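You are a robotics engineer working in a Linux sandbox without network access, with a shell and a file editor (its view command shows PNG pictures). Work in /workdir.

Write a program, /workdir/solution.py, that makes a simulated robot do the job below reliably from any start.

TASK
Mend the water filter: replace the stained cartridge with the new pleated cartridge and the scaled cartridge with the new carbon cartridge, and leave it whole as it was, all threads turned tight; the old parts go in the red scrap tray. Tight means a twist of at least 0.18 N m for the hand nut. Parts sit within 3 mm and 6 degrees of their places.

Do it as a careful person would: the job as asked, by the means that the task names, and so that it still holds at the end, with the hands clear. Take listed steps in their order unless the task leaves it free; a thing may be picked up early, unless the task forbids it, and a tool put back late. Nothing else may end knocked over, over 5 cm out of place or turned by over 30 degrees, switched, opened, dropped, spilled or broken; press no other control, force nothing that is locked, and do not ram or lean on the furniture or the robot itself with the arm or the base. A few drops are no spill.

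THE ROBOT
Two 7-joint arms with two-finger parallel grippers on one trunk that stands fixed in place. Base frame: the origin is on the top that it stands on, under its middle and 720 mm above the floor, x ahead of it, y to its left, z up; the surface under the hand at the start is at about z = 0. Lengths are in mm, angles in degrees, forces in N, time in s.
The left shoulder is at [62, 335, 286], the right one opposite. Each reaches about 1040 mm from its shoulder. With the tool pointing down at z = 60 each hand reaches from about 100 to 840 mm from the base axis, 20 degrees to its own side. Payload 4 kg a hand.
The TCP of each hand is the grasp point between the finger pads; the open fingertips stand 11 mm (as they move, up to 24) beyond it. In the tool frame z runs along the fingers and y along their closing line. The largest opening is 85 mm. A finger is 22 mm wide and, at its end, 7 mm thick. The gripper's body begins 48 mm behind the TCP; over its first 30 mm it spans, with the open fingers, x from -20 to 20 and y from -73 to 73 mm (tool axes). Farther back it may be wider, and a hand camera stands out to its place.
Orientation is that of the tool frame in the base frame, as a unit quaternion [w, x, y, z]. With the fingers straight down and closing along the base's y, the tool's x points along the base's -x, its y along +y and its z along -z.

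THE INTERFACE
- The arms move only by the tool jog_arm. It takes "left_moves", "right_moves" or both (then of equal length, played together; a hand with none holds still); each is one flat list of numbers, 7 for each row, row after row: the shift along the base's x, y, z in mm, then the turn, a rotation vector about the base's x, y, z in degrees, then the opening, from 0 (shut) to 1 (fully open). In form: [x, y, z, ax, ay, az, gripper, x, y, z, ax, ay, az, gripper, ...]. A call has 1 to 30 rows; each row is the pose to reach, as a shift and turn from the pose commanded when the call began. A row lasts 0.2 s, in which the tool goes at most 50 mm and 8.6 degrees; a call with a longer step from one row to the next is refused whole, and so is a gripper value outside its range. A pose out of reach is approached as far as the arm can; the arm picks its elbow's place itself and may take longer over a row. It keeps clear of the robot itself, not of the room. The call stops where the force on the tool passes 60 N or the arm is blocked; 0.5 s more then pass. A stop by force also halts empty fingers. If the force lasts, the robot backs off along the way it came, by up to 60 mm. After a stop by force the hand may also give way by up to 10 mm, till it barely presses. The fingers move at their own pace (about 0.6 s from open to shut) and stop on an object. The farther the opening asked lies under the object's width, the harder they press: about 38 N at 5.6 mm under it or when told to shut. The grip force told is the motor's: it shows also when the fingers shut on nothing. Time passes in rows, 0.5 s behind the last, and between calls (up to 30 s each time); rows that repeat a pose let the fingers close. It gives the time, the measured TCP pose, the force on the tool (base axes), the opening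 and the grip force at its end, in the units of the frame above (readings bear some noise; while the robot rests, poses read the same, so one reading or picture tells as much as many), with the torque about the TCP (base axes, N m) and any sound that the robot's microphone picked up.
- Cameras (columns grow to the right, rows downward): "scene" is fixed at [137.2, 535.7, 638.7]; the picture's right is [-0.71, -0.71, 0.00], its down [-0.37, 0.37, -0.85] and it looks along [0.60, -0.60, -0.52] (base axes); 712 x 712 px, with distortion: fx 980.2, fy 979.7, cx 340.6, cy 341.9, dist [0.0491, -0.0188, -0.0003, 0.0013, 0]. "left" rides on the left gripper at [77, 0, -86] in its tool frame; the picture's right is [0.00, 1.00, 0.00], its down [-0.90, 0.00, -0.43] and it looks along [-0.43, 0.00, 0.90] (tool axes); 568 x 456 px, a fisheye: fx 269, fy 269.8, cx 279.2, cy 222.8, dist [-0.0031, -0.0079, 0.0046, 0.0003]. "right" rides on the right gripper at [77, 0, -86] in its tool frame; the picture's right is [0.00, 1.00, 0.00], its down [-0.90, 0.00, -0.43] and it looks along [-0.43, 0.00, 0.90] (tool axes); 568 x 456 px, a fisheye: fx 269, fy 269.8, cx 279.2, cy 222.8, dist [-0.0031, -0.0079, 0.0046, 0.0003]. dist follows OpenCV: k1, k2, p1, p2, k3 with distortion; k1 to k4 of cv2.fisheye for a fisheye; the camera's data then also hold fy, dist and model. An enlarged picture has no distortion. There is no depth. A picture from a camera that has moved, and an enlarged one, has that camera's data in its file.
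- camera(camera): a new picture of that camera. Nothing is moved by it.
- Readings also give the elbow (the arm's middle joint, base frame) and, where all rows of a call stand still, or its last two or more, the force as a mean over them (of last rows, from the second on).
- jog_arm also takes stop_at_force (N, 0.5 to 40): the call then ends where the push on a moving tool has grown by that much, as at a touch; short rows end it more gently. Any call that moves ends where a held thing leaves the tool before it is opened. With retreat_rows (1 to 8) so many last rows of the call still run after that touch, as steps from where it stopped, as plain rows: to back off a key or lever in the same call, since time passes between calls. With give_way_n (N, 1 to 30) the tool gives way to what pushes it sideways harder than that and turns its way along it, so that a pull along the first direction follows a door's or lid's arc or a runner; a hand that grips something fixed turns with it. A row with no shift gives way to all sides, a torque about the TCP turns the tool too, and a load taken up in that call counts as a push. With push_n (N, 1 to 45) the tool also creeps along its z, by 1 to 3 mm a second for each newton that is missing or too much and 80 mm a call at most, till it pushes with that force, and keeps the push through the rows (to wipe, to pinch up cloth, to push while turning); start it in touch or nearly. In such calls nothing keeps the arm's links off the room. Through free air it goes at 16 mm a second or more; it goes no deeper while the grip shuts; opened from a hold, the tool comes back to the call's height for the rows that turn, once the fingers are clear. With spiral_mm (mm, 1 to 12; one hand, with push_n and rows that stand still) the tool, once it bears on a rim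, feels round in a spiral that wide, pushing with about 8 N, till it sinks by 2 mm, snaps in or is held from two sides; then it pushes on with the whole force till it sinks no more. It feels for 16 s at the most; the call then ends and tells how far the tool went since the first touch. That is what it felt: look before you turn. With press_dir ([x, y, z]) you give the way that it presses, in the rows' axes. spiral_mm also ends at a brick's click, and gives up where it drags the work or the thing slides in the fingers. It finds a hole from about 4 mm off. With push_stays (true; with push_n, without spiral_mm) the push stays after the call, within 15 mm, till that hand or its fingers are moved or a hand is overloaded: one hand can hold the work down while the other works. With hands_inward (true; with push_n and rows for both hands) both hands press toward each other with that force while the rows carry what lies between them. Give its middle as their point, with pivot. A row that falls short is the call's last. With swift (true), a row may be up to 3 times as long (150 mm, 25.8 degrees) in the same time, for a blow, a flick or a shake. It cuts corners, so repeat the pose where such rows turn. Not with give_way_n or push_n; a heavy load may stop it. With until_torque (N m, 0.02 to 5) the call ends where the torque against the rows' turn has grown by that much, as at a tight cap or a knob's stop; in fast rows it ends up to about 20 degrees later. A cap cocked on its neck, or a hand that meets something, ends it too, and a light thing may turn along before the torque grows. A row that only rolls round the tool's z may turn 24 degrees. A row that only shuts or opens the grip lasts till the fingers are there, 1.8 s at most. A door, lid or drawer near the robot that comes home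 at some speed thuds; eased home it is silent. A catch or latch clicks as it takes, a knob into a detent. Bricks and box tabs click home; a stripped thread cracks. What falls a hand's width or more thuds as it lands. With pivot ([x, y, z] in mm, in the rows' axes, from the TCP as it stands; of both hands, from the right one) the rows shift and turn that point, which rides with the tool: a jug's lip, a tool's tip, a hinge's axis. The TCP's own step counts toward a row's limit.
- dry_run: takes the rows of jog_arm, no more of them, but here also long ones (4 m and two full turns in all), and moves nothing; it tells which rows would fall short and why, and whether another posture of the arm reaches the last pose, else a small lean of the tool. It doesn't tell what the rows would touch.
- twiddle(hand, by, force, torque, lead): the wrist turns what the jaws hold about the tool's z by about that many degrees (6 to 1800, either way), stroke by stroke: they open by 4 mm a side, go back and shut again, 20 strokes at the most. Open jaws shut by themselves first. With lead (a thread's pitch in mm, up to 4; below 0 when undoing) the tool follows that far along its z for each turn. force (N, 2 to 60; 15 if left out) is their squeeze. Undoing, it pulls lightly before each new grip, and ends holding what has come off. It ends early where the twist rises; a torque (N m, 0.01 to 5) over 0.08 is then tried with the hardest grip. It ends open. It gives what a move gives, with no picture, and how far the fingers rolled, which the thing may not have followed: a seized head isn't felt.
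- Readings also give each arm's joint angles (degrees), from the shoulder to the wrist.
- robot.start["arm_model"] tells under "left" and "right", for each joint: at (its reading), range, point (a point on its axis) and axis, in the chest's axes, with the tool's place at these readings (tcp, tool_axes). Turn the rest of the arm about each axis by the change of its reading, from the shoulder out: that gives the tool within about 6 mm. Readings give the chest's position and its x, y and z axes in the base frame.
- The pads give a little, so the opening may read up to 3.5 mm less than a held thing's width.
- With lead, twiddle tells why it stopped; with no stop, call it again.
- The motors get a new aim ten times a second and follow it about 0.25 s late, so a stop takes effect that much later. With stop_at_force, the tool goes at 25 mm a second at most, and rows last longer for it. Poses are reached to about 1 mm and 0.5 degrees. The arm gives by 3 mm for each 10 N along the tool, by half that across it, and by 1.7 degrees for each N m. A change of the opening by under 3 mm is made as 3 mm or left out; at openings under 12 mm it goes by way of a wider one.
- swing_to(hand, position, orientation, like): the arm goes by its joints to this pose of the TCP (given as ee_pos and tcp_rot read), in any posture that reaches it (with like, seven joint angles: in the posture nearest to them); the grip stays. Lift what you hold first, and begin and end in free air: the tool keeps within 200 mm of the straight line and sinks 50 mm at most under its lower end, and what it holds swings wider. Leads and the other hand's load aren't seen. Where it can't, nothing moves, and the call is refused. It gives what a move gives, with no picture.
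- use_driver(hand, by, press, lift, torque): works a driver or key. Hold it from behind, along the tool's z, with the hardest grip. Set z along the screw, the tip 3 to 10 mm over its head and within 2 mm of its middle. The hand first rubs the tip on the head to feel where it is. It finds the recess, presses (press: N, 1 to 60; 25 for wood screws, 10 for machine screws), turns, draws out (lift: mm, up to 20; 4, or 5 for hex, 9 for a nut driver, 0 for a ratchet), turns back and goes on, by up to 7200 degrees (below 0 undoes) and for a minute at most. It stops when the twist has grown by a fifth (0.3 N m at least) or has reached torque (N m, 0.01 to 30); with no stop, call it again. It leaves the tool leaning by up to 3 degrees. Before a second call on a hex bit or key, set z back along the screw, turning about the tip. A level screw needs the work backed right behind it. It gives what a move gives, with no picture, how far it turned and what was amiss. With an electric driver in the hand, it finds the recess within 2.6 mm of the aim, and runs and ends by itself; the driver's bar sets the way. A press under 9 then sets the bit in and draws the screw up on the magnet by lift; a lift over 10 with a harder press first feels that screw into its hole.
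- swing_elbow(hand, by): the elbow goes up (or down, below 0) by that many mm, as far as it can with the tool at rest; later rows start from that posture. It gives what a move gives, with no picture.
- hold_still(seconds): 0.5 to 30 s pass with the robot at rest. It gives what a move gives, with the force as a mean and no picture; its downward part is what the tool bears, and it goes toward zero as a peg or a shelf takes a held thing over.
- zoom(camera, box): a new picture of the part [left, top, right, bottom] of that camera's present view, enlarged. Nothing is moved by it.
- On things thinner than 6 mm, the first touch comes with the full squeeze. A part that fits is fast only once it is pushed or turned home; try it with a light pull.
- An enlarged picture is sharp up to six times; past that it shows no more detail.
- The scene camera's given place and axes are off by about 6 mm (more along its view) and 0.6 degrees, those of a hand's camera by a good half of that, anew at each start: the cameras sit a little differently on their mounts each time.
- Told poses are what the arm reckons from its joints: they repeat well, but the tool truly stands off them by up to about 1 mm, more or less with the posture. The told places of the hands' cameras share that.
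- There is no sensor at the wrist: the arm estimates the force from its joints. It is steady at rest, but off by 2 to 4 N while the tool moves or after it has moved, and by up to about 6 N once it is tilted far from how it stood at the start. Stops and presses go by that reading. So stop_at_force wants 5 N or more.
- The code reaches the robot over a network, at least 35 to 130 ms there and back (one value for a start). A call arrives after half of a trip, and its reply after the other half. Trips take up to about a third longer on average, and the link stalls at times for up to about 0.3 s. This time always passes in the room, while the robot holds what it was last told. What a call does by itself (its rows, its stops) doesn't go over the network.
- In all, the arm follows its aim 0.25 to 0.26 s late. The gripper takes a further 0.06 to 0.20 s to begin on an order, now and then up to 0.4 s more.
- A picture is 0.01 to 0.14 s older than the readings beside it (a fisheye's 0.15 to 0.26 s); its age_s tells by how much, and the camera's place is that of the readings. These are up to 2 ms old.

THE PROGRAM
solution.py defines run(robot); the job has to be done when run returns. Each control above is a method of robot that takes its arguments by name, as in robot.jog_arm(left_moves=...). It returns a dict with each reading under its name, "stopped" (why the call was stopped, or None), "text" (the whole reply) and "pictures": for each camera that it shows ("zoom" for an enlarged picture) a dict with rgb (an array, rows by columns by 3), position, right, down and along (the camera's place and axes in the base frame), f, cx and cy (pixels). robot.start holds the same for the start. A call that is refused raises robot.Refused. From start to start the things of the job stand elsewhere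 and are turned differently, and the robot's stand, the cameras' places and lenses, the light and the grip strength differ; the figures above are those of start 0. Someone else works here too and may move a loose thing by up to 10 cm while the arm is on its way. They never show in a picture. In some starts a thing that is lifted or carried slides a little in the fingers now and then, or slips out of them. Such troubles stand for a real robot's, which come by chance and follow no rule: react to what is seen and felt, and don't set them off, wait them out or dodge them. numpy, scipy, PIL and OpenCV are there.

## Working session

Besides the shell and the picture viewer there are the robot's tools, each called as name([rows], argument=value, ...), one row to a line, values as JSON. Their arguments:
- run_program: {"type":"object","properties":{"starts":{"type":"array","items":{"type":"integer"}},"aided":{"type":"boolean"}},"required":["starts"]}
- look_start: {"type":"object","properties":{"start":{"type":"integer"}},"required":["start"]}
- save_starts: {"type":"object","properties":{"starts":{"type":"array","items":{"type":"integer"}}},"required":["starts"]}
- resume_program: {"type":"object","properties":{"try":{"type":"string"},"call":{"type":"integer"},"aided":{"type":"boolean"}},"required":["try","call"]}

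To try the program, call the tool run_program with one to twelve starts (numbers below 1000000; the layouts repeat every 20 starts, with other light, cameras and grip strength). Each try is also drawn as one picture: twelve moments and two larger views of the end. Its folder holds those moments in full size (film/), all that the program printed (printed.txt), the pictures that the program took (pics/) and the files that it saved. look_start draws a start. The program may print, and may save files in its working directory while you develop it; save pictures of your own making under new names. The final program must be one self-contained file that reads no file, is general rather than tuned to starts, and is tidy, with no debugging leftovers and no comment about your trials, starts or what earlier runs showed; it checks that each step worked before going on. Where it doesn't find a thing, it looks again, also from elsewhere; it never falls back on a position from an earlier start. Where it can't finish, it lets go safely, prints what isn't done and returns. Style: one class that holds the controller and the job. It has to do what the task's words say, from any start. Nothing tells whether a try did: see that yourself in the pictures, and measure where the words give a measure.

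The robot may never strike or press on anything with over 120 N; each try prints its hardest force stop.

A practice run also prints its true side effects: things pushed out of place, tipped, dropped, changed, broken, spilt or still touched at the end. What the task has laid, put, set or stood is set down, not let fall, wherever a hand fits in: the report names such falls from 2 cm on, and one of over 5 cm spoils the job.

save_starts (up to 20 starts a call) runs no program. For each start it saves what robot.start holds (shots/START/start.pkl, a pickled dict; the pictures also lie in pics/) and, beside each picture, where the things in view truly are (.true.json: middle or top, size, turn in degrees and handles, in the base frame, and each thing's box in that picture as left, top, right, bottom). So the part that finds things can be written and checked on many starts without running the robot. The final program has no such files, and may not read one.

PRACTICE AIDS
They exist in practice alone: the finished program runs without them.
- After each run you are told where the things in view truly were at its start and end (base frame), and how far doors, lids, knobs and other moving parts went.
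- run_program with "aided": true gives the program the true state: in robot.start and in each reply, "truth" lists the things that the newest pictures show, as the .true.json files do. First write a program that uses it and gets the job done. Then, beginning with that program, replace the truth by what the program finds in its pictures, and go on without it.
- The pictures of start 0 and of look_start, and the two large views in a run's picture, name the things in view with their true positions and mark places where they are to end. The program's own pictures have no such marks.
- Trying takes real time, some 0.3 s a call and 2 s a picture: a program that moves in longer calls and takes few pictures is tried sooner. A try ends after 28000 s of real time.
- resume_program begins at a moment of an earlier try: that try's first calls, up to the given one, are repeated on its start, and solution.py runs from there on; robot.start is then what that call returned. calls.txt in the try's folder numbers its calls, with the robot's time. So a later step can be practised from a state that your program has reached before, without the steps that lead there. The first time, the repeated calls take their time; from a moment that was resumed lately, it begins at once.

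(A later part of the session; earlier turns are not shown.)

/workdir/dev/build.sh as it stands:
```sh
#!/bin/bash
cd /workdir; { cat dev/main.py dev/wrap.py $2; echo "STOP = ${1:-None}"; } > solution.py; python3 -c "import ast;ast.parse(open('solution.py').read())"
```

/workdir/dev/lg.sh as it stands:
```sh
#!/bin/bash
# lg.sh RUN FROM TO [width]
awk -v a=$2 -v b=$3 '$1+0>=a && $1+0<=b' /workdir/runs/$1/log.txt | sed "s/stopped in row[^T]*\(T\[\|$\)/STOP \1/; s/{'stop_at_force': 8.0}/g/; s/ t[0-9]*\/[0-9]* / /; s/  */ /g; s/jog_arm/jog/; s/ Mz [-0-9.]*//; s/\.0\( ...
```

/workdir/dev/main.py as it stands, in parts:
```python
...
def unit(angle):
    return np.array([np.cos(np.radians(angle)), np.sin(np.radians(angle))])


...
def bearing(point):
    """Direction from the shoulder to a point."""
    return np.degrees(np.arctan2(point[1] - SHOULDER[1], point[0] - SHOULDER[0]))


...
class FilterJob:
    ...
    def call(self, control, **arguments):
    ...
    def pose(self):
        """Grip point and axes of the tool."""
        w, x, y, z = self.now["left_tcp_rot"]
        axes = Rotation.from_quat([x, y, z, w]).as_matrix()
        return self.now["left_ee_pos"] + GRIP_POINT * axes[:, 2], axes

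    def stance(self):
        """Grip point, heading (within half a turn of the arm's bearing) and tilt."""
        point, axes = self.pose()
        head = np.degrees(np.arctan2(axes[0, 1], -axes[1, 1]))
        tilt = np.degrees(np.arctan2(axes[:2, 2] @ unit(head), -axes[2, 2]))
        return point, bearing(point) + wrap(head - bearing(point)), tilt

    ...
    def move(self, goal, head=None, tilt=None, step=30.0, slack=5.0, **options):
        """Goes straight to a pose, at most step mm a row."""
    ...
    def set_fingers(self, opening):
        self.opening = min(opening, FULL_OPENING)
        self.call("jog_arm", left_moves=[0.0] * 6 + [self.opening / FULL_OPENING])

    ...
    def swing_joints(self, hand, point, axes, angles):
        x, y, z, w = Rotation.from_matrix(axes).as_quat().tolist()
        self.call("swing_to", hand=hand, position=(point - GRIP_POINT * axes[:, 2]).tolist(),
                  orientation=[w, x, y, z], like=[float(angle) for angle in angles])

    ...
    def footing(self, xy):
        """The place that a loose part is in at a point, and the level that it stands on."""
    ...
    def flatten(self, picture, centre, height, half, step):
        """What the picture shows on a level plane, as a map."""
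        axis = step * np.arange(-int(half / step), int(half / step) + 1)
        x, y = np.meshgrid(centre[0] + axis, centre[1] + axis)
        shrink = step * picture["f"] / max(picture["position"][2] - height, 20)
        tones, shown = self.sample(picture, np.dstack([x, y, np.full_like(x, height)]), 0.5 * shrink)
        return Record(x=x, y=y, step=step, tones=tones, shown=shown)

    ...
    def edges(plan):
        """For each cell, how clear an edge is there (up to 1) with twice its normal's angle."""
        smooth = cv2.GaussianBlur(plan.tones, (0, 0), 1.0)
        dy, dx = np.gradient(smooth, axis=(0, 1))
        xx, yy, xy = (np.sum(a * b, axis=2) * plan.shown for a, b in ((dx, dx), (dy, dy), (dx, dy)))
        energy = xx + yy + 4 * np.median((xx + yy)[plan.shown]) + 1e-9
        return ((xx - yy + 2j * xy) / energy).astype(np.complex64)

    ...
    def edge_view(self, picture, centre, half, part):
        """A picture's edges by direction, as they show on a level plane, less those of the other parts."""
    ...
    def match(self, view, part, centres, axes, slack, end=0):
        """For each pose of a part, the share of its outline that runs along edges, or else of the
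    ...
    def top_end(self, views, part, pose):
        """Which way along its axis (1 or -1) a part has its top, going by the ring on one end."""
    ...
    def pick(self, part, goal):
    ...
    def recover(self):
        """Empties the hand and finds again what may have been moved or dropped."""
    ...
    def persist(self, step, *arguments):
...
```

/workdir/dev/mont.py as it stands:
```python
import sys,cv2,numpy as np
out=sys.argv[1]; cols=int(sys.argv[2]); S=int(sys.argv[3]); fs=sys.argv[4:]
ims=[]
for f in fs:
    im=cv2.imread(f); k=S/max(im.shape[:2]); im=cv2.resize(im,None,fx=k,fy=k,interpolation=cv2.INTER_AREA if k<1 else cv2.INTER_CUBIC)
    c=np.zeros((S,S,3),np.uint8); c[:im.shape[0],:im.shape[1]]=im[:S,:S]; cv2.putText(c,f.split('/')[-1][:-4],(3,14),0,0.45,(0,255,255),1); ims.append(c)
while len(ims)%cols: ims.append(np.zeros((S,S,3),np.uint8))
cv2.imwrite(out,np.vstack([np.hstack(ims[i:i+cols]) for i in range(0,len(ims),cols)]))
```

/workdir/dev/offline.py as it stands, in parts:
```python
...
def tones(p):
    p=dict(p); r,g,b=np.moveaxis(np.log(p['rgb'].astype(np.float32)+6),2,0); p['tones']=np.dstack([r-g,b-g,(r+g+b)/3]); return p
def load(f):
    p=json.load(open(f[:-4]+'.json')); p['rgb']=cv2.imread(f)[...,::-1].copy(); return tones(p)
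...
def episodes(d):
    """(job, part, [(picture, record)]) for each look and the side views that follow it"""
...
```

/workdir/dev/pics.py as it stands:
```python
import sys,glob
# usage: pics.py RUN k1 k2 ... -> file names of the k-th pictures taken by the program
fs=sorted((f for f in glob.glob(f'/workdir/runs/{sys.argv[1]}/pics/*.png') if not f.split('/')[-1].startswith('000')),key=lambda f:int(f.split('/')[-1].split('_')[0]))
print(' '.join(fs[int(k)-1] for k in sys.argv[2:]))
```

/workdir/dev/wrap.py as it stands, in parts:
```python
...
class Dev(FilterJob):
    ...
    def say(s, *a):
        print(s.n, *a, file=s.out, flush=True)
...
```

run_program(starts=[41,43], aided=true)

```text
start 41: the program ran to its end; ended at 1227 s after 526 calls; force stops 0; side effects: none; picture: runs/024_start41/film.png
truly, at the start (base frame, mm): new pleated cartridge middle [502.0, -4.0, 32.0], turned -5.0 degrees; new carbon cartridge middle [402.0, -26.0, 32.0], turned -124.0 degrees; filter bowl middle [640.0, 15.0, 85.0], turned -180.0 degrees; sealing collar middle [640.0, 15.0, 142.0], turned 180.0 degrees; hand nut middle [640.0, 15.0, 160.0], turned -180.0 degrees; stained cartridge middle [640.0, 15.0, 62.0], turned -180.0 degrees; scaled cartridge middle [640.0, 15.0, 109.0], turned 180.0 degrees; red scrap tray top [830.0, 15.0, 12.0], turned -180.0 degrees; water filter foot middle [640.0, 15.0, 90.0], turned -180.0 degrees
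truly, at the end (base frame, mm): new pleated cartridge middle [642.0, 14.0, 62.0], turned -13.0 degrees; new carbon cartridge middle [642.0, 15.0, 109.0], turned -126.0 degrees; filter bowl middle [642.0, 15.0, 84.0], turned 175.0 degrees; sealing collar middle [642.0, 14.0, 142.0], turned 165.0 degrees; hand nut middle [641.0, 15.0, 160.0], turned 154.0 degrees; stained cartridge middle [803.0, 16.0, 36.0], turned -130.0 degrees; scaled cartridge middle [868.0, 14.0, 36.0], turned 158.0 degrees; red scrap tray top [830.0, 15.0, 12.0], turned 180.0 degrees; water filter foot middle [641.0, 15.0, 90.0], turned 179.0 degrees; blue work board middle [640.0, -35.0, 4.0], turned 180.0 degrees; red scrap tray middle [830.0, 15.0, 23.0], turned 180.0 degrees; water filter leaflet middle [645.0, -331.0, 133.0], turned -179.0 degrees
SLIDE 260 filter bowl [640.  87. 279.] [-2.4 -0.4 -1.   1. ] 
Trying again: the sealing collar sits 5 mm off its seat.
Trying again: the hand nut has slipped out of the fingers.
calls 526 clock 1226.5 real 1714 twists [-0.04, 0.17, 0.28, 0.36, 0.52] presses [0.4, 0.5, 1.1, 4.7, 0.6, 1.1, 0.7]

start 43: the program ran to its end; ended at 496 s after 179 calls; force stops 0; side effects: none; picture: runs/024_start43/film.png
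truly, at the start (base frame, mm): new pleated cartridge middle [356.0, -196.0, 32.0], turned 39.0 degrees; new carbon cartridge middle [280.0, -130.0, 32.0], turned 63.0 degrees; filter bowl middle [285.0, 40.0, 85.0], turned -90.0 degrees; sealing collar middle [285.0, 40.0, 142.0], turned -90.0 degrees; hand nut middle [285.0, 40.0, 160.0], turned -90.0 degrees; stained cartridge middle [285.0, 40.0, 62.0], turned -90.0 degrees; scaled cartridge middle [285.0, 40.0, 109.0], turned -90.0 degrees; red scrap tray top [285.0, 230.0, 12.0], turned -90.0 degrees; red scrap tray middle [285.0, 230.0, 23.0], turned -90.0 degrees; water filter foot middle [285.0, 40.0, 90.0], turned -90.0 degrees; blue work board middle [335.0, 40.0, 4.0], turned -90.0 degrees; water filter leaflet middle [635.0, 56.0, 133.0], turned -90.0 degrees
truly, at the end (base frame, mm): new pleated cartridge middle [356.0, -196.0, 31.0], turned 39.0 degrees; new carbon cartridge middle [309.0, -111.0, 32.0], turned 63.0 degrees; filter bowl middle [246.0, -153.0, 36.0], turned -57.0 degrees; sealing collar middle [422.0, 125.0, 15.0], turned -88.0 degrees; hand nut middle [407.0, -69.0, 18.0], turned -64.0 degrees; stained cartridge middle [285.0, 40.0, 61.0], turned -101.0 degrees; scaled cartridge middle [285.0, 40.0, 108.0], turned -113.0 degrees; red scrap tray top [285.0, 230.0, 12.0], turned -90.0 degrees; water filter foot middle [286.0, 40.0, 90.0], turned -90.0 degrees; blue work board middle [335.0, 40.0, 4.0], turned -90.0 degrees; red scrap tray middle [285.0, 230.0, 23.0], turned -90.0 degrees; water filter leaflet middle [635.0, 56.0, 133.0], turned -90.0 degrees
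Trying again: the sealing collar has slipped out of the fingers.
SLIDE 124 filter bowl [ 226. -235.  279.] [-16.6   1.3 -19.5  29. ] 
Trying again: something is in the way of the filter bowl.
Trying again: something is in the way of the filter bowl.
SLIDE 133 filter bowl [210. -84. 279.] [ 0.9 -1.   3.3 -4. ] 
SLIDE 135 filter bowl [ 211. -174.  150.] [-1.4  0.1 -2.8  4. ] stopped in r
SLIDE 137 filter bowl [ 210. -174.  147.] [-0.5 -0.  -3.5  4. ] stopped in r
SLIDE 139 filter bowl [ 211. -174.  143.] [-1.  -0.4 -4.6  5. ] stopped in r
SLIDE 141 filter bowl [ 210. -174.  123.] [ -1.1   0.1 -11.4  13. ] stopped in r
SLIDE 143 filter bowl [ 210. -174.  118.] [-0.7  0.4 -3.2  4. ] stopped in r
SLIDE 145 filter bowl [ 212. -173.  105.] [ 0.5  0.3 -4.   5. ] 
SLIDE 146 filter bowl [ 211. -174.   83.] [ 2.3  0.1 -9.5 11. ] 
Trying again: the fingers did not close on the filter bowl.
EXC 177 RuntimeError('there is no clear way to bring the filter bowl to the board')
calls 179 clock 495.2 real 688 twists [-0.04] presses []
```

```bash
cd /workdir && dev/lg.sh 024_start43 112 180 230
```

```text
112 swing_to [344.7 170.8 299.7] h-29 t9.9 F [1.6, 0.1, -0.7] op 55.3 J [ 24 -4 -5 111 -1 63 1] 
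113 SEARCH 13 20.0 [422.5 126. ] sc 0.94
113 MEASURE [20. 22.3] guess [422.5 126. ] xy [422.74 126.34] r 20.00 sup 1.00 sc 0.94
113 MEASURE [11. 23.] guess [422.7 126.3] None
113 LOCATED sealing collar board [422.74 126.34] 8.0 None T[422, 125] z[8, 23] tilt0 yaw-88.0
113 ===== ('filter bowl', 'board')
114 jog [344.6 170.6 299.8] h-29 t9.9 F [1.5, 0.1, -0.8] op 72.1 J [ 24 -4 -5 111 -1 63 1] 
115 swing_to [286. 41.3 270.1] h-142 t40.0 F [1.3, 1.3, -1.1] op 72.1 J [ 20 21 -4 100 -34 81 131] 
116 jog g [285.4 40.9 212.1] h-142 t40.0 F [0.4, 1, -2.6] op 72.1 J [ 21 26 -3 106 -35 73 136] 
117 MEASURE [55.2 27. ] guess [285.7 41.2] xy [285.09 40.38] r 55.20 sup 0.98 sc 0.91
117 MEASURE [ 4. 170.8] guess [285.1 40.4] xy [284.91 40.28] r 4.00 sup 0.97 sc 0.63
117 ROD [284.91 40.28] T[285, 40] z[8, 172] tilt0 yaw-90.0
118 jog [285.2 40.5 201.6] h-142 t39.8 F [1.6, 0.2, -2.2] op 72.1 J [ 21 27 -3 106 -35 72 137] 
119 jog g [284.4 40. 116.9] h-142 t40.0 F [0.9, -0.2, -1.1] op 72.1 J [ 20 36 -4 111 -38 60 146] 
120 jog [285.6 40.2 116.8] h-142 t40.0 F [2.3, -0.4, -1.4] op 72.1 J [ 20 36 -4 111 -38 60 146] 
121 jog [285.4 40.2 116.8] h-142 t40.0 F [2.3, -0.4, -1.4] op 72.1 J [ 20 36 -4 111 -38 60 146] 
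122 jog [285.5 40.1 118.1] h-142 t40.0 F [1.9, 0.5, 1.1] op 55.3 J [ 20 36 -4 111 -38 60 146] 
123 jog [284.8 40.7 278.2] h-142 t39.8 F [0.3, 1.4, -1.9] op 54.7 J [ 21 21 -3 100 -34 83 129] T[284, 40] z[162, 271] tilt0 yaw-90.0
124 jog [ 225.5 -234.8 279.1] h-134 t40.4 F [1.4, 1.7, -2.4] op 54.7 J [ 49 33 -8 79 -39 65 95] T[241, -217] z[155, 288] tilt29 yaw-78.0
125 jog g [ 225.9 -234.1 126.6] h-134 t40.1 F [1, 1.5, -2.5] op 54.7 J [ 47 45 -11 90 -45 48 112] STOP T[243, -215] z[3, 136] tilt31 yaw-78.0
126 jog [ 226.5 -234.1 129.6] h-134 t40.0 F [3.8, -0.1, -3] op 54.7 J [ 47 44 -11 90 -45 48 111] T[243, -215] z[6, 140] tilt31 yaw-78.0
127 jog g [ 225.9 -234. 126.2] h-134 t40.0 F [3, 0.5, -1.4] op 54.7 J [ 47 45 -11 90 -45 47 112] STOP T[243, -215] z[2, 136] tilt31 yaw-77.0
127 RECOVER
128 jog [ 226.3 -233.5 279.2] h-134 t40.0 F [0.8, 0.7, -1.7] op 54.7 J [ 49 33 -8 80 -39 65 95] T[243, -214] z[156, 290] tilt31 yaw-77.0
129 jog [211.5 -84.1 279. ] h-160 t40.2 F [1.1, 0.5, -3.6] op 54.7 J [ 37 30 -12 86 -31 83 120] T[235, -74] z[155, 289] tilt31 yaw-104.0
130 jog g [210.5 -84. 125.9] h-160 t40.1 F [1, 2.3, -0.4] op 54.7 J [ 37 42 -13 97 -32 63 132] STOP T[234, -74] z[2, 136] tilt31 yaw-104.0
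131 jog [210.8 -83.9 128.8] h-160 t40.1 F [1, 1, -2.9] op 54.7 J [ 37 42 -13 97 -32 63 132] T[234, -74] z[5, 139] tilt31 yaw-104.0
132 jog g [210.3 -84.3 125.2] h-160 t40.1 F [0.2, 0.1, -2.3] op 54.7 J [ 37 42 -13 97 -32 63 132] STOP T[235, -74] z[2, 136] tilt32 yaw-103.0
132 RECOVER
133 jog [210.5 -83.9 279.2] h-160 t40.2 F [1, 1.1, -3.5] op 54.7 J [ 36 29 -14 86 -31 82 120] T[233, -76] z[154, 287] tilt28 yaw-105.0
134 jog [ 210.9 -174.4 279.2] h-148 t39.9 F [1.5, 0.5, -3.2] op 54.7 J [ 43 33 -13 80 -34 74 106] T[231, -162] z[154, 287] tilt28 yaw-93.0
135 jog g [ 210.5 -174. 150. ] h-148 t39.9 F [0.5, 0.9, -3.2] op 54.7 J [ 43 42 -13 90 -37 59 118] STOP T[233, -160] z[26, 160] tilt32 yaw-92.0
136 jog [ 211.3 -174. 152.8] h-148 t39.7 F [1.2, 1.7, -2.3] op 54.7 J [ 43 42 -13 90 -37 59 118] T[234, -160] z[29, 163] tilt32 yaw-92.0
137 jog g [ 210.2 -174.4 146.6] h-148 t39.9 F [2.5, 0.7, -3.6] op 54.7 J [ 42 43 -14 90 -37 58 118] STOP T[235, -159] z[24, 159] tilt36 yaw-91.0
138 jog [ 211.3 -174.6 149.5] h-148 t39.7 F [2.1, 0.1, -3.5] op 54.7 J [ 42 42 -14 90 -37 59 118] T[236, -159] z[27, 162] tilt36 yaw-91.0
139 jog g [ 210.9 -174.2 142.6] h-148 t39.7 F [1.5, 1.2, -3.8] op 54.7 J [ 42 43 -14 90 -36 57 118] STOP T[239, -157] z[23, 157] tilt41 yaw-89.0
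140 jog [ 210.7 -174.1 145.6] h-148 t39.7 F [0.5, 1.5, -3.5] op 54.7 J [ 42 43 -14 90 -36 58 118] T[239, -157] z[26, 160] tilt41 yaw-89.0
141 jog g [ 210.4 -173.8 122.9] h-148 t40.1 F [1.3, 1.7, -2.7] op 54.7 J [ 42 45 -15 91 -36 56 119] STOP T[245, -152] z[14, 142] tilt54 yaw-83.0
142 jog [ 211.6 -173.6 126.2] h-148 t39.7 F [1.2, 1.3, -2] op 54.7 J [ 42 44 -15 91 -36 56 120] T[246, -152] z[18, 145] tilt54 yaw-83.0
143 jog g [ 209.7 -174.3 118.4] h-149 t39.9 F [0.7, 1.7, -3.3] op 54.7 J [ 42 46 -15 91 -36 55 120] STOP T[246, -151] z[14, 138] tilt58 yaw-81.0
144 jog [ 210.5 -173.9 121.5] h-148 t39.9 F [1, 0.7, -2.3] op 54.7 J [ 42 45 -15 91 -36 55 120] T[247, -151] z[17, 142] tilt58 yaw-81.0
145 jog g [ 211.8 -173.5 104.9] h-148 t39.7 F [1, 0.1, -0.9] op 54.7 J [ 41 47 -15 92 -36 53 121] T[250, -149] z[7, 127] tilt63 yaw-78.0
146 jog g [ 211.2 -174. 83.1] h-148 t39.7 F [2.6, 0.9, -1.8] op 54.7 J [ 41 49 -16 92 -36 51 122] T[253, -147] z[1, 106] tilt74 yaw-70.0
147 jog [ 210.8 -174.1 83.2] h-148 t39.8 F [1.4, 0.6, -1.7] op 72.1 J [ 41 49 -16 92 -36 51 122] 
148 jog [ 210.2 -174.6 157.2] h-148 t39.8 F [1, 1.7, -1.6] op 72.1 J [ 42 42 -15 89 -35 59 116] 
149 jog [ 209.8 -174.4 270.6] h-148 t39.8 F [1.2, 1.1, -2.7] op 72.1 J [ 42 33 -14 81 -34 73 106] 
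150 swing_to [232.7 -88. 300.3] h-103 t10.1 F [-0.6, 1.7, -1.6] op 72.1 J [63 14 0 90 -7 68 42] 
151 GUESS 15 filter bowl [ 189.48 -237.25 38.86] [-0.06 0.93 -0.37] sc 0.44 T[246, -153] z[-3, 76] tilt90 yaw-57.0
152 swing_to [ 200.8 -202.1 299.8] h-107 t-0.1 F [1.1, 1.3, -1.9] op 72.1 J [74 34 -1 58 1 87 32] 
154 swing_to [252.1 -38.5 300.2] h-107 t30.3 F [1.1, 1.4, -2.3] op 72.1 J [ 42 5 0 110 -33 56 82] 
155 TOPEND filter bowl [ 185.18 -245.61 17.95] [ 0.02 -0.93 0.36] sc 0.32 3 [0. 0.36] T[246, -153] z[-3, 76] tilt90 yaw-57.0
155 FALLEN filter bowl [ 185.18 -245.61 17.95] [ 0.02 -0.93 0.36] sc 0.32 T[246, -153] z[-3, 76] tilt90 yaw-57.0
155 LOCATED filter bowl board [ 185.18 -245.61] 8.0 [ 0.02 -0.93 0.36] T[246, -153] z[-3, 76] tilt90 yaw-57.0
156 swing_to [274. 128.7 300. ] h-82 t10.0 F [1, 1.4, -1.5] op 72.1 J [ 37 -6 2 113 -8 66 50] 
157 SEARCH 18 55.2 [285.91 41.28] sc 0.81
158 jog [273.8 128.2 300. ] h-82 t9.8 F [1.1, 1.3, -1.3] op 72.1 J [ 37 -6 2 113 -8 66 50] 
159 swing_to [ 185.5 -276.6 269.5] h-88 t14.9 F [0.9, 0.8, -0.7] op 72.1 J [77 33 0 68 -3 64 12] 
160 jog g [ 186.2 -275.3 104.4] h-88 t15.0 F [0.7, 1.3, -0.6] op 72.1 J [76 42 -1 84 -4 39 15] 
161 jog [ 186.1 -275. 93.3] h-89 t14.9 F [1.3, 0.6, -0.8] op 72.1 J [76 43 0 84 -4 38 15] 
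162 jog [ 186.3 -276.4 93.9] h-88 t15.0 F [1.3, 1, -1.6] op 72.1 J [76 43 -1 84 -4 38 15] 
163 jog [ 186. -276.4 93.6] h-89 t15.0 F [-0.4, 1.3, -1.9] op 72.1 J [76 43 0 84 -4 38 14] 
164 jog g [ 185.9 -275.2 33.3] h-89 t14.9 F [1.5, 1.9, -0.5] op 72.1 J [76 49 -1 86 -4 30 15] 
165 jog [ 186.3 -276.3 34.5] h-88 t15.1 F [0.1, 2, -1.7] op 72.1 J [75 49 -2 86 -4 30 15] 
166 jog [ 186.4 -276. 33.5] h-88 t15.0 F [1, 0.8, -1.3] op 72.1 J [75 49 -2 86 -4 30 15] 
167 jog [ 186.4 -276. 33.5] h-89 t15.0 F [0.7, 2.3, -1.7] op 0.0 J [75 49 -2 86 -4 30 16] 
168 jog [ 186.4 -276. 33.4] h-89 t15.0 F [0.8, 2.2, -1.7] op 72.4 J [75 49 -2 86 -4 30 16] 
168 RECOVER
169 jog [ 185.8 -275.6 270.5] h-89 t14.9 F [1, 0.5, -0.9] op 72.4 J [76 33 0 68 -3 64 13] 
170 swing_to [274.7 130. 300.1] h-82 t10.2 F [0.3, 1.3, -1.3] op 72.4 J [ 35 -7 0 114 -8 66 50] 
171 SEARCH 19 55.2 [286.91 42.28] sc 0.80
172 swing_to [ 212.5 -161.9 299.8] h-108 t10.2 F [0.7, 2.4, -0.5] op 72.1 J [67 23 -2 79 -6 71 40] 
173 GUESS 20 filter bowl [ 187.79 -246.25 38.47] [-0.02 0.97 -0.23] sc 0.45 T[246, -153] z[-3, 76] tilt90 yaw-57.0
174 swing_to [ 199.6 -212.1 299.4] h-107 t0.2 F [-0.6, 1.5, -1.1] op 72.1 J [75 36 -1 56 0 88 32] 
176 swing_to [251.5 -47.3 300.1] h-107 t30.2 F [0.8, 1.6, -0.5] op 72.4 J [ 42 6 -2 108 -33 56 81] 
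177 TOPEND filter bowl [ 186.02 -253.19 20.14] [ 0.01 -0.99 0.12] sc 0.35 3 [0.01 0.58] T[246, -153] z[-3, 76] tilt90 yaw-57.0
177 FALLEN filter bowl [ 186.02 -253.19 20.14] [ 0.01 -0.99 0.12] sc 0.35 T[246, -153] z[-3, 76] tilt90 yaw-57.0
177 LOCATED filter bowl board [ 186.02 -253.19] 8.0 [ 0.01 -0.99 0.12] T[246, -153] z[-3, 76] tilt90 yaw-57.0
177 Traceback (most recent call last):
179 {'new pleated cartridge': {'name': 'new pleated cartridge', 'centre': [356, -196, 31], 'size': [42, 42, 47], 'yaw': 39, 'tilt': 0, 'foot_top_z': [8, 55], 'n': 179}, 'new carbon cartridge': {'name': 'new carbon cartridge', 'cen
```

View /workdir/runs/024_start43/film.png

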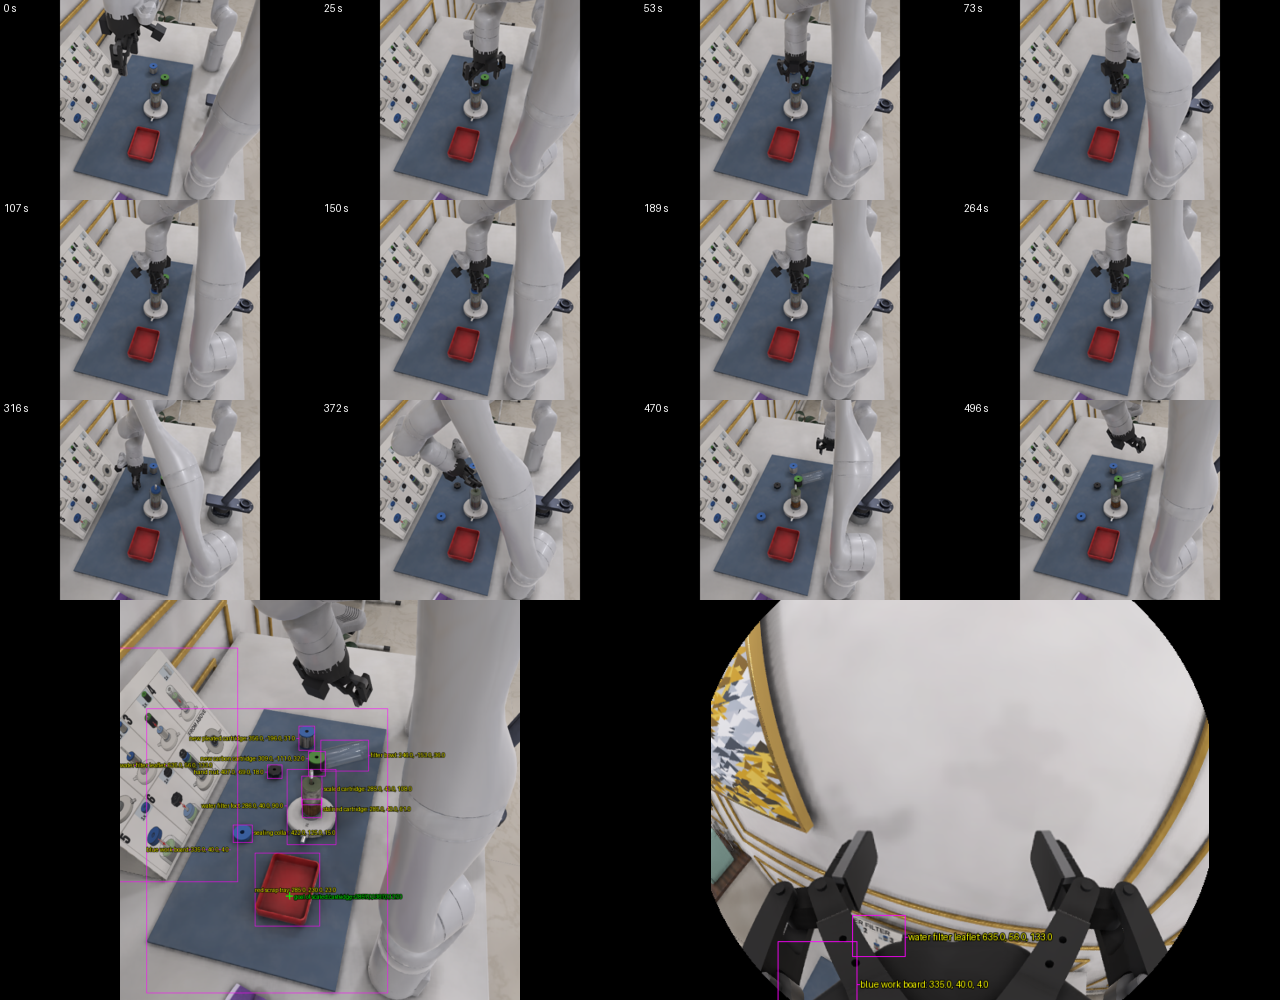

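```bash
cd /workdir && python3 dev/mont.py tmp/m.png 3 450 $(python3 dev/pics.py 024_start43 15 16 20) $(python3 dev/pics.py 023_start0 20) $(python3 dev/pics.py 023_start5 20) $(python3 dev/pics.py 021_start25 33); grep -h "SLIDE\|slipped" runs/02[0-4]*/printed.txt | cut -c1-110 | head -60
```

```text
SLIDE 253 filter bowl [620.  82. 279.] [-3.  -0.1  2.3  1. ] 
SLIDE 270 filter bowl [ 556. -159.  278.] [-2.9 -0.2  2.7  1. ] 
Trying again: the filter bowl has slipped out of the fingers.
SLIDE 257 sealing collar [286.  38. 157.] [-0.1  0.2 -0.5  5. ] stopped in r
Trying again: the filter bowl has slipped out of the fingers.
SLIDE 279 sealing collar [641.  15. 158.] [ 0.4  0.3 -0.4  5. ] stopped in r
SLIDE 282 sealing collar [639.  16. 155.] [-0.3  0.3 -0.2 -7. ] 
Trying again: the hand nut has slipped out of the fingers.
Trying again: the hand nut has slipped out of the fingers.
Trying again: the sealing collar has slipped out of the fingers.
SLIDE 306 sealing collar [281.  41. 155.] [-0.6  0.1 -0.7 -3. ] 
SLIDE 283 sealing collar [541.  16. 159.] [ 0.2  0.  -0.3  6. ] stopped in r
Trying again: the new pleated cartridge has slipped out of the fingers.
SLIDE 202 new carbon cartridge [285.  41. 228.] [-1.6 -0.2  1.7  4. ] 
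SLIDE 209 new carbon cartridge [285.  39. 122.] [ 0.4 -1.2 -0.6 -4. ] stopped in r
Trying again: the hand nut has slipped out of the fingers.
SLIDE 146 hand nut [407. 141. 210.] [ 1.6 -0.1 -2.3 88. ] 
Trying again: the hand nut has slipped out of the fingers.
Trying again: the hand nut has slipped out of the fingers.
Trying again: the new pleated cartridge has slipped out of the fingers.
Trying again: the sealing collar has slipped out of the fingers.
SLIDE 260 filter bowl [640.  87. 279.] [-2.4 -0.4 -1.   1. ] 
Trying again: the hand nut has slipped out of the fingers.
Trying again: the sealing collar has slipped out of the fingers.
SLIDE 124 filter bowl [ 226. -235.  279.] [-16.6   1.3 -19.5  29. ] 
SLIDE 133 filter bowl [210. -84. 279.] [ 0.9 -1.   3.3 -4. ] 
SLIDE 135 filter bowl [ 211. -174.  150.] [-1.4  0.1 -2.8  4. ] stopped in r
SLIDE 137 filter bowl [ 210. -174.  147.] [-0.5 -0.  -3.5  4. ] stopped in r
SLIDE 139 filter bowl [ 211. -174.  143.] [-1.  -0.4 -4.6  5. ] stopped in r
SLIDE 141 filter bowl [ 210. -174.  123.] [ -1.1   0.1 -11.4  13. ] stopped in r
SLIDE 143 filter bowl [ 210. -174.  118.] [-0.7  0.4 -3.2  4. ] stopped in r
SLIDE 145 filter bowl [ 212. -173.  105.] [ 0.5  0.3 -4.   5. ] 
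SLIDE 146 filter bowl [ 211. -174.   83.] [ 2.3  0.1 -9.5 11. ] 
```

View /workdir/tmp/m.png

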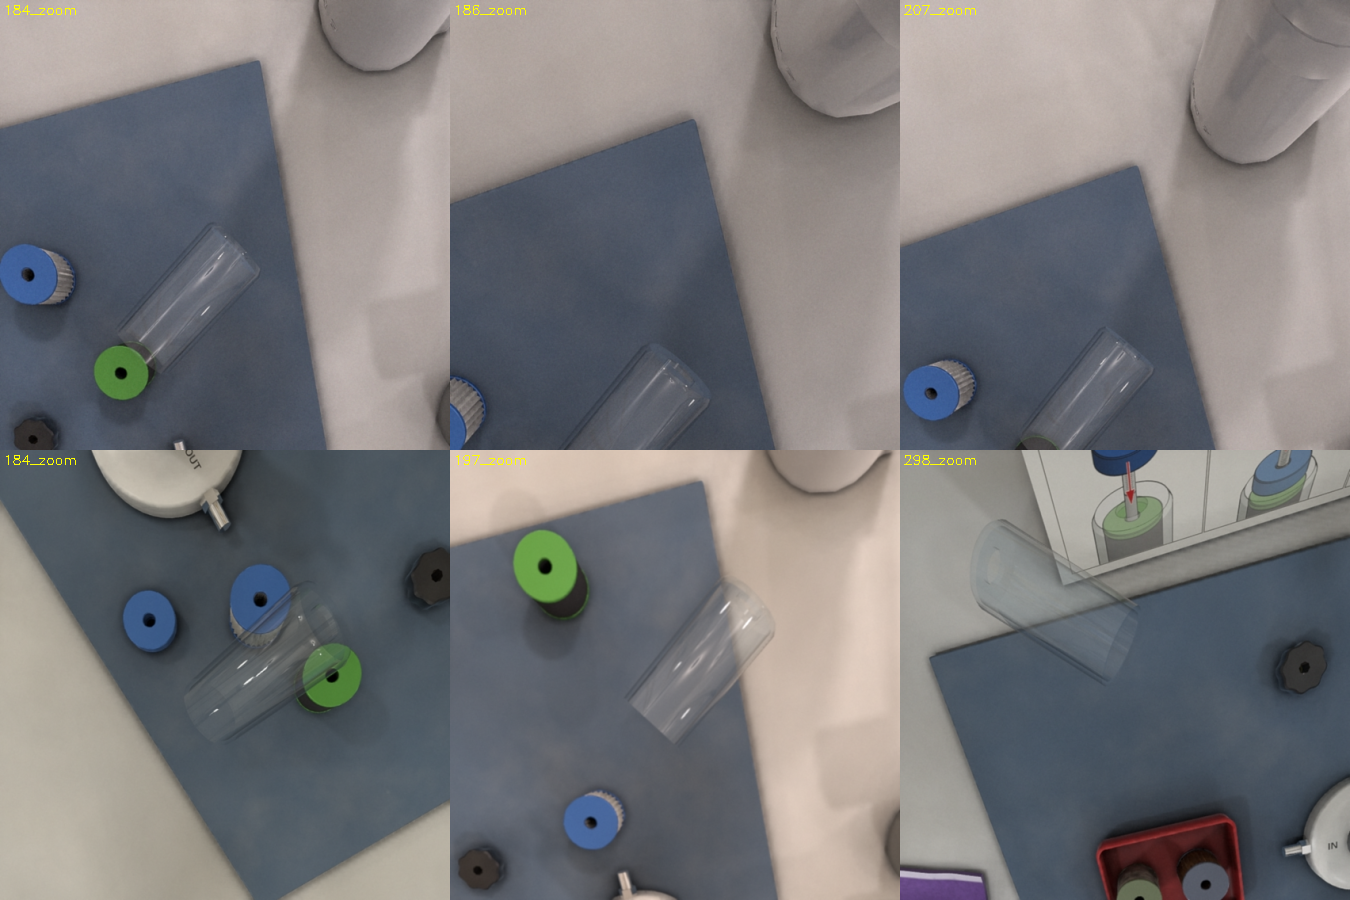

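```bash
cd /workdir && cat > tmp/b1.py <<'EOF'
import sys; sys.path.insert(0,'/workdir/dev')
from offline import *
for d in ['024_start43','023_start0','023_start5','022_start0','022_start1','022_start3','022_start5']:
    try: eps=episodes('/workdir/runs/'+d)
    except Exception as e: print(d,e); continue
    for j,p,rs in eps:
        if p.name=='filter bowl':
            t=rs[0]['T'].get(p.name)
            print(d,[r['k'] for r in rs],rs[0]['centre'].round(),t and (t['centre'],t['size'],t['tilt'],t['yaw'],t['n']==rs[0]['n']))
EOF
python3 tmp/b1.py; python3 - <<'EOF'
import json,glob
f=glob.glob('/workdir/shots/0/pics/*scene.true.json')[0]
for t in json.load(open(f))['things']: print(str(t)[:400])
EOF
```

```text
024_start43 [15, 16, 17] [ 211. -174.] ([246.0, -153.0, 36.0], [56.0, 55.0, 109.0], 90, -57.0, True)
024_start43 [20, 21, 22] [ 185. -246.] ([246.0, -153.0, 36.0], [56.0, 55.0, 109.0], 90, -57.0, True)
023_start0 [14, 15, 16] [452.  81.] ([452.0, 81.0, 63.0], [56.0, 55.0, 109.0], 0, 161.0, True)
023_start0 [20, 21, 22] [453.  81.] ([459.0, 48.0, 64.0], [56.0, 55.0, 109.0], 51, 142.0, True)
023_start0 [23, 24, 25] [661.  81.] ([459.0, 48.0, 64.0], [56.0, 55.0, 109.0], 51, 142.0, True)
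023_start5 [14, 15, 16] [ 212. -159.] ([212.0, -156.0, 63.0], [56.0, 55.0, 109.0], 0, -95.0, True)
023_start5 [20] [ 211. -160.] ([186.0, -184.0, 36.0], [56.0, 55.0, 109.0], 90, -54.0, True)
{'name': 'new pleated cartridge', 'centre': [500.0, 25.0, 32.0], 'size': [42.0, 42.0, 47.0], 'yaw': -177.0, 'tilt': 0, 'foot_top_z': [8.0, 55.0], 'box': [434, 525, 488, 600]}
{'name': 'new carbon cartridge', 'centre': [431.0, 6.0, 32.0], 'size': [42.0, 42.0, 47.0], 'yaw': 45.0, 'tilt': 0, 'foot_top_z': [8.0, 55.0], 'box': [513, 556, 571, 634]}
{'name': 'filter bowl', 'centre': [640.0, 15.0, 85.0], 'size': [56.0, 55.0, 109.0], 'yaw': -180.0, 'tilt': 0, 'foot_top_z': [30.0, 139.0], 'box': [323, 379, 386, 501]}
{'name': 'sealing collar', 'centre': [640.0, 15.0, 142.0], 'size': [40.0, 40.0, 15.0], 'yaw': 180.0, 'tilt': 0, 'foot_top_z': [135.0, 150.0], 'box': [332, 372, 377, 400]}
{'name': 'hand nut', 'centre': [640.0, 15.0, 160.0], 'size': [36.0, 36.0, 20.0], 'yaw': -180.0, 'tilt': 0, 'foot_top_z': [150.0, 169.0], 'box': [335, 349, 375, 384]}
{'name': 'stained cartridge', 'centre': [640.0, 15.0, 62.0], 'size': [42.0, 42.0, 47.0], 'yaw': -180.0, 'tilt': 0, 'foot_top_z': [38.0, 85.0], 'box': [331, 438, 377, 490]}
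{'name': 'scaled cartridge', 'centre': [640.0, 15.0, 109.0], 'size': [42.0, 42.0, 47.0], 'yaw': -180.0, 'tilt': 0, 'foot_top_z': [85.0, 132.0], 'box': [331, 390, 377, 450]}
{'name': 'red scrap tray', 'top': [830.0, 15.0, 12.0], 'size': [122.0, 92.0], 'yaw': -180.0}
```

```bash
cd /workdir && cat > tmp/b2.py <<'EOF'
import sys; sys.path.insert(0,'/workdir/dev')
from offline import *
def cases():
    out=[]
    for d in ['024_start43','023_start0','023_start5']:
        for j,p,rs in episodes('/workdir/runs/'+d):
            if p.name=='filter bowl': out.append((d,j,p,rs))
    return out
if __name__=='__main__':
    tiles=[]
    for d,j,p,rs in [cases()[i] for i in (0,3,6,2)]:
        r=rs[0]; pic=load(r['file']); c=np.array(r['T'][p.name]['centre'],float)
        plan=j.flatten(pic,c[:2],36,90,0.5)
        b=plan.tones[...,2]; img=np.clip((b-np.median(b))*250+100,0,255).astype(np.uint8)
        plan=j.flatten(pic,c[:2],36,90,1.0); e=j.edges(plan)
        hsv=np.dstack([(np.angle(e)%(2*np.pi))/(2*np.pi)*180,np.full(e.shape,255),np.abs(e)**3*255]).astype(np.uint8)
        tiles.append(np.vstack([cv2.cvtColor(img,cv2.COLOR_GRAY2BGR),cv2.resize(cv2.cvtColor(hsv,cv2.COLOR_HSV2BGR),img.shape[::-1],interpolation=cv2.INTER_NEAREST)]))
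        print(pic['f'],pic['position'],np.linalg.norm(pic['position']-c)/pic['f'])
    cv2.imwrite('tmp/m.png',np.hstack(tiles))
EOF
python3 tmp/b2.py
```

```text
569.3 [220.0, -145.0, 407.0] 0.6534269589321652
560.3 [427.1, 98.2, 406.8] 0.6209560453676264
576.9 [217.4, -130.9, 406.4] 0.6508961183923633
560.3 [427.4, 98.2, 406.1] 0.6146894973957667
```

View /workdir/tmp/m.png

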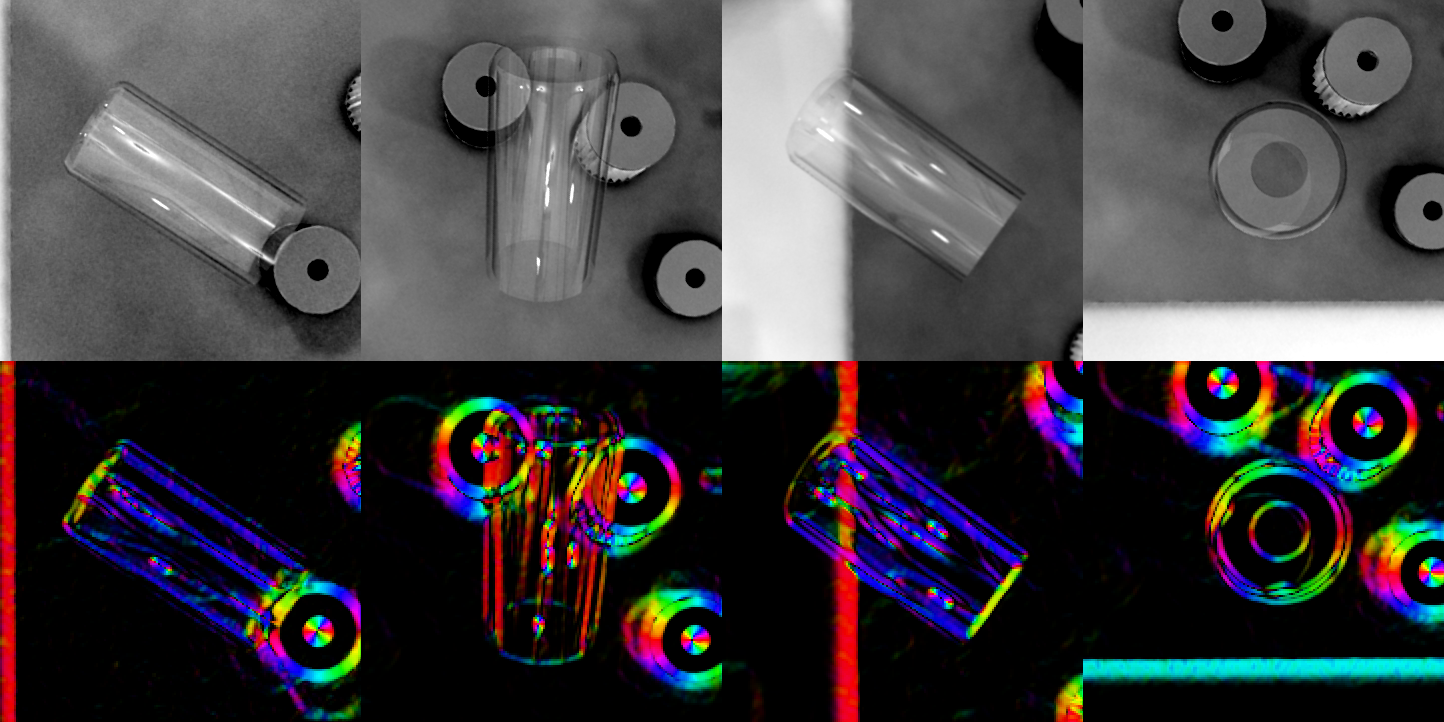

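```bash
cd /workdir && cat > dev/collect.py <<'EOF'
class Test(Dev):
    limit = 200
    def carry(s, *a):
        if s.n > s.limit: raise RuntimeError('too many calls')
        super().carry(*a)
    def overlook(s, xy, *a):
        try: return super().overlook(xy, *a)
        except LookupError as e: print('OVERLOOK', s.n, e); return None
    def locate(s, part, *a):
        if part.colour: return super().locate(part, *a)
        s.sought = part.name; part.place, part.fallen = 'lost', None
        first = s.overlook(part.xy)
        s.call('camera', camera='scene'); s.npic += 1
        t = s.T[part.name]; c = np.array(t['centre'], float); lean = t['tilt']
        if t['n'] < s.n - 3 or c[2] < 0: raise RuntimeError('gone %s' % t)
        pic = first if first and np.linalg.norm(c[:2] - part.xy) < 110 else s.overlook(c[:2])
        if pic is None: raise RuntimeError('no view %s' % t)
        def fit(pics):
            views = [s.edge_view(p, c[:2], 200, part) for p in pics if p]
            axes = np.array([[*(unit(a) * unit(lean)[1]), unit(lean)[0]] for a in range(0, 360, 2)])
            sc = sum(s.match(v, part, np.tile(c, (len(axes), 1)), axes, 5) for v in views)
            return views, axes[np.argmax(sc)]
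        views, axis = fit([pic])
        way = axis[:2] if abs(axis[2]) < 0.9 else unit(bearing(c) + 90)
        views, axis = fit([pic] + [s.overlook(c[:2], 125, side * 170 * way / np.linalg.norm(way)) for side in (-1, 1)])
        s.sought = None
        found = Record(centre=c, axis=axis)
        if abs(axis[2]) < 0.03: found.axis = axis * s.top_end(views, part, found)
        print('BOWL', s.n, part.xy.round(), c, lean, found.axis)
        part.xy, part.fallen = c[:2], None if axis[2] > 0.99 else found
        part.place, part.base = s.footing(part.xy)
        if not part.fallen and np.linalg.norm(part.xy - s.rod) < 12: part.place, part.base = 'rod', c[2] - part.height / 2
    def drop(s, part):
        s.pick(part, "board")
        point, head, tilt = s.stance()
        share = s.rng.uniform(0, 0.9)
        goal = point[:2] + share * (s.rod - point[:2])
        print('DROP', s.n, goal.round(), round(share, 2))
        s.move([*goal, point[2]], head + bearing(goal) - bearing(point), tilt + s.rng.uniform(-15, 15), slack=100)
        s.held, part.place, part.xy = None, "lost", s.pose()[0][:2]
        s.set_fingers(62); s.set_fingers(85); s.call('hold_still', seconds=3)
    def mend(s):
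        s.persist(s.take_stock); s.persist(s.calibrate)
        for name in ("hand nut", "sealing collar", "filter bowl"): s.persist(s.bring, s.parts[name], "board")
        part = s.parts["filter bowl"]
        while s.n < 300:
            s.limit = s.n + 110
            s.say('===== DROP')
            try: s.drop(part)
            except LookupError as e: print('  mishap', e)
            s.recover()
            s.persist(s.bring, part, "board")
EOF
dev/build.sh None dev/collect.py
```

```text
(no output)
```

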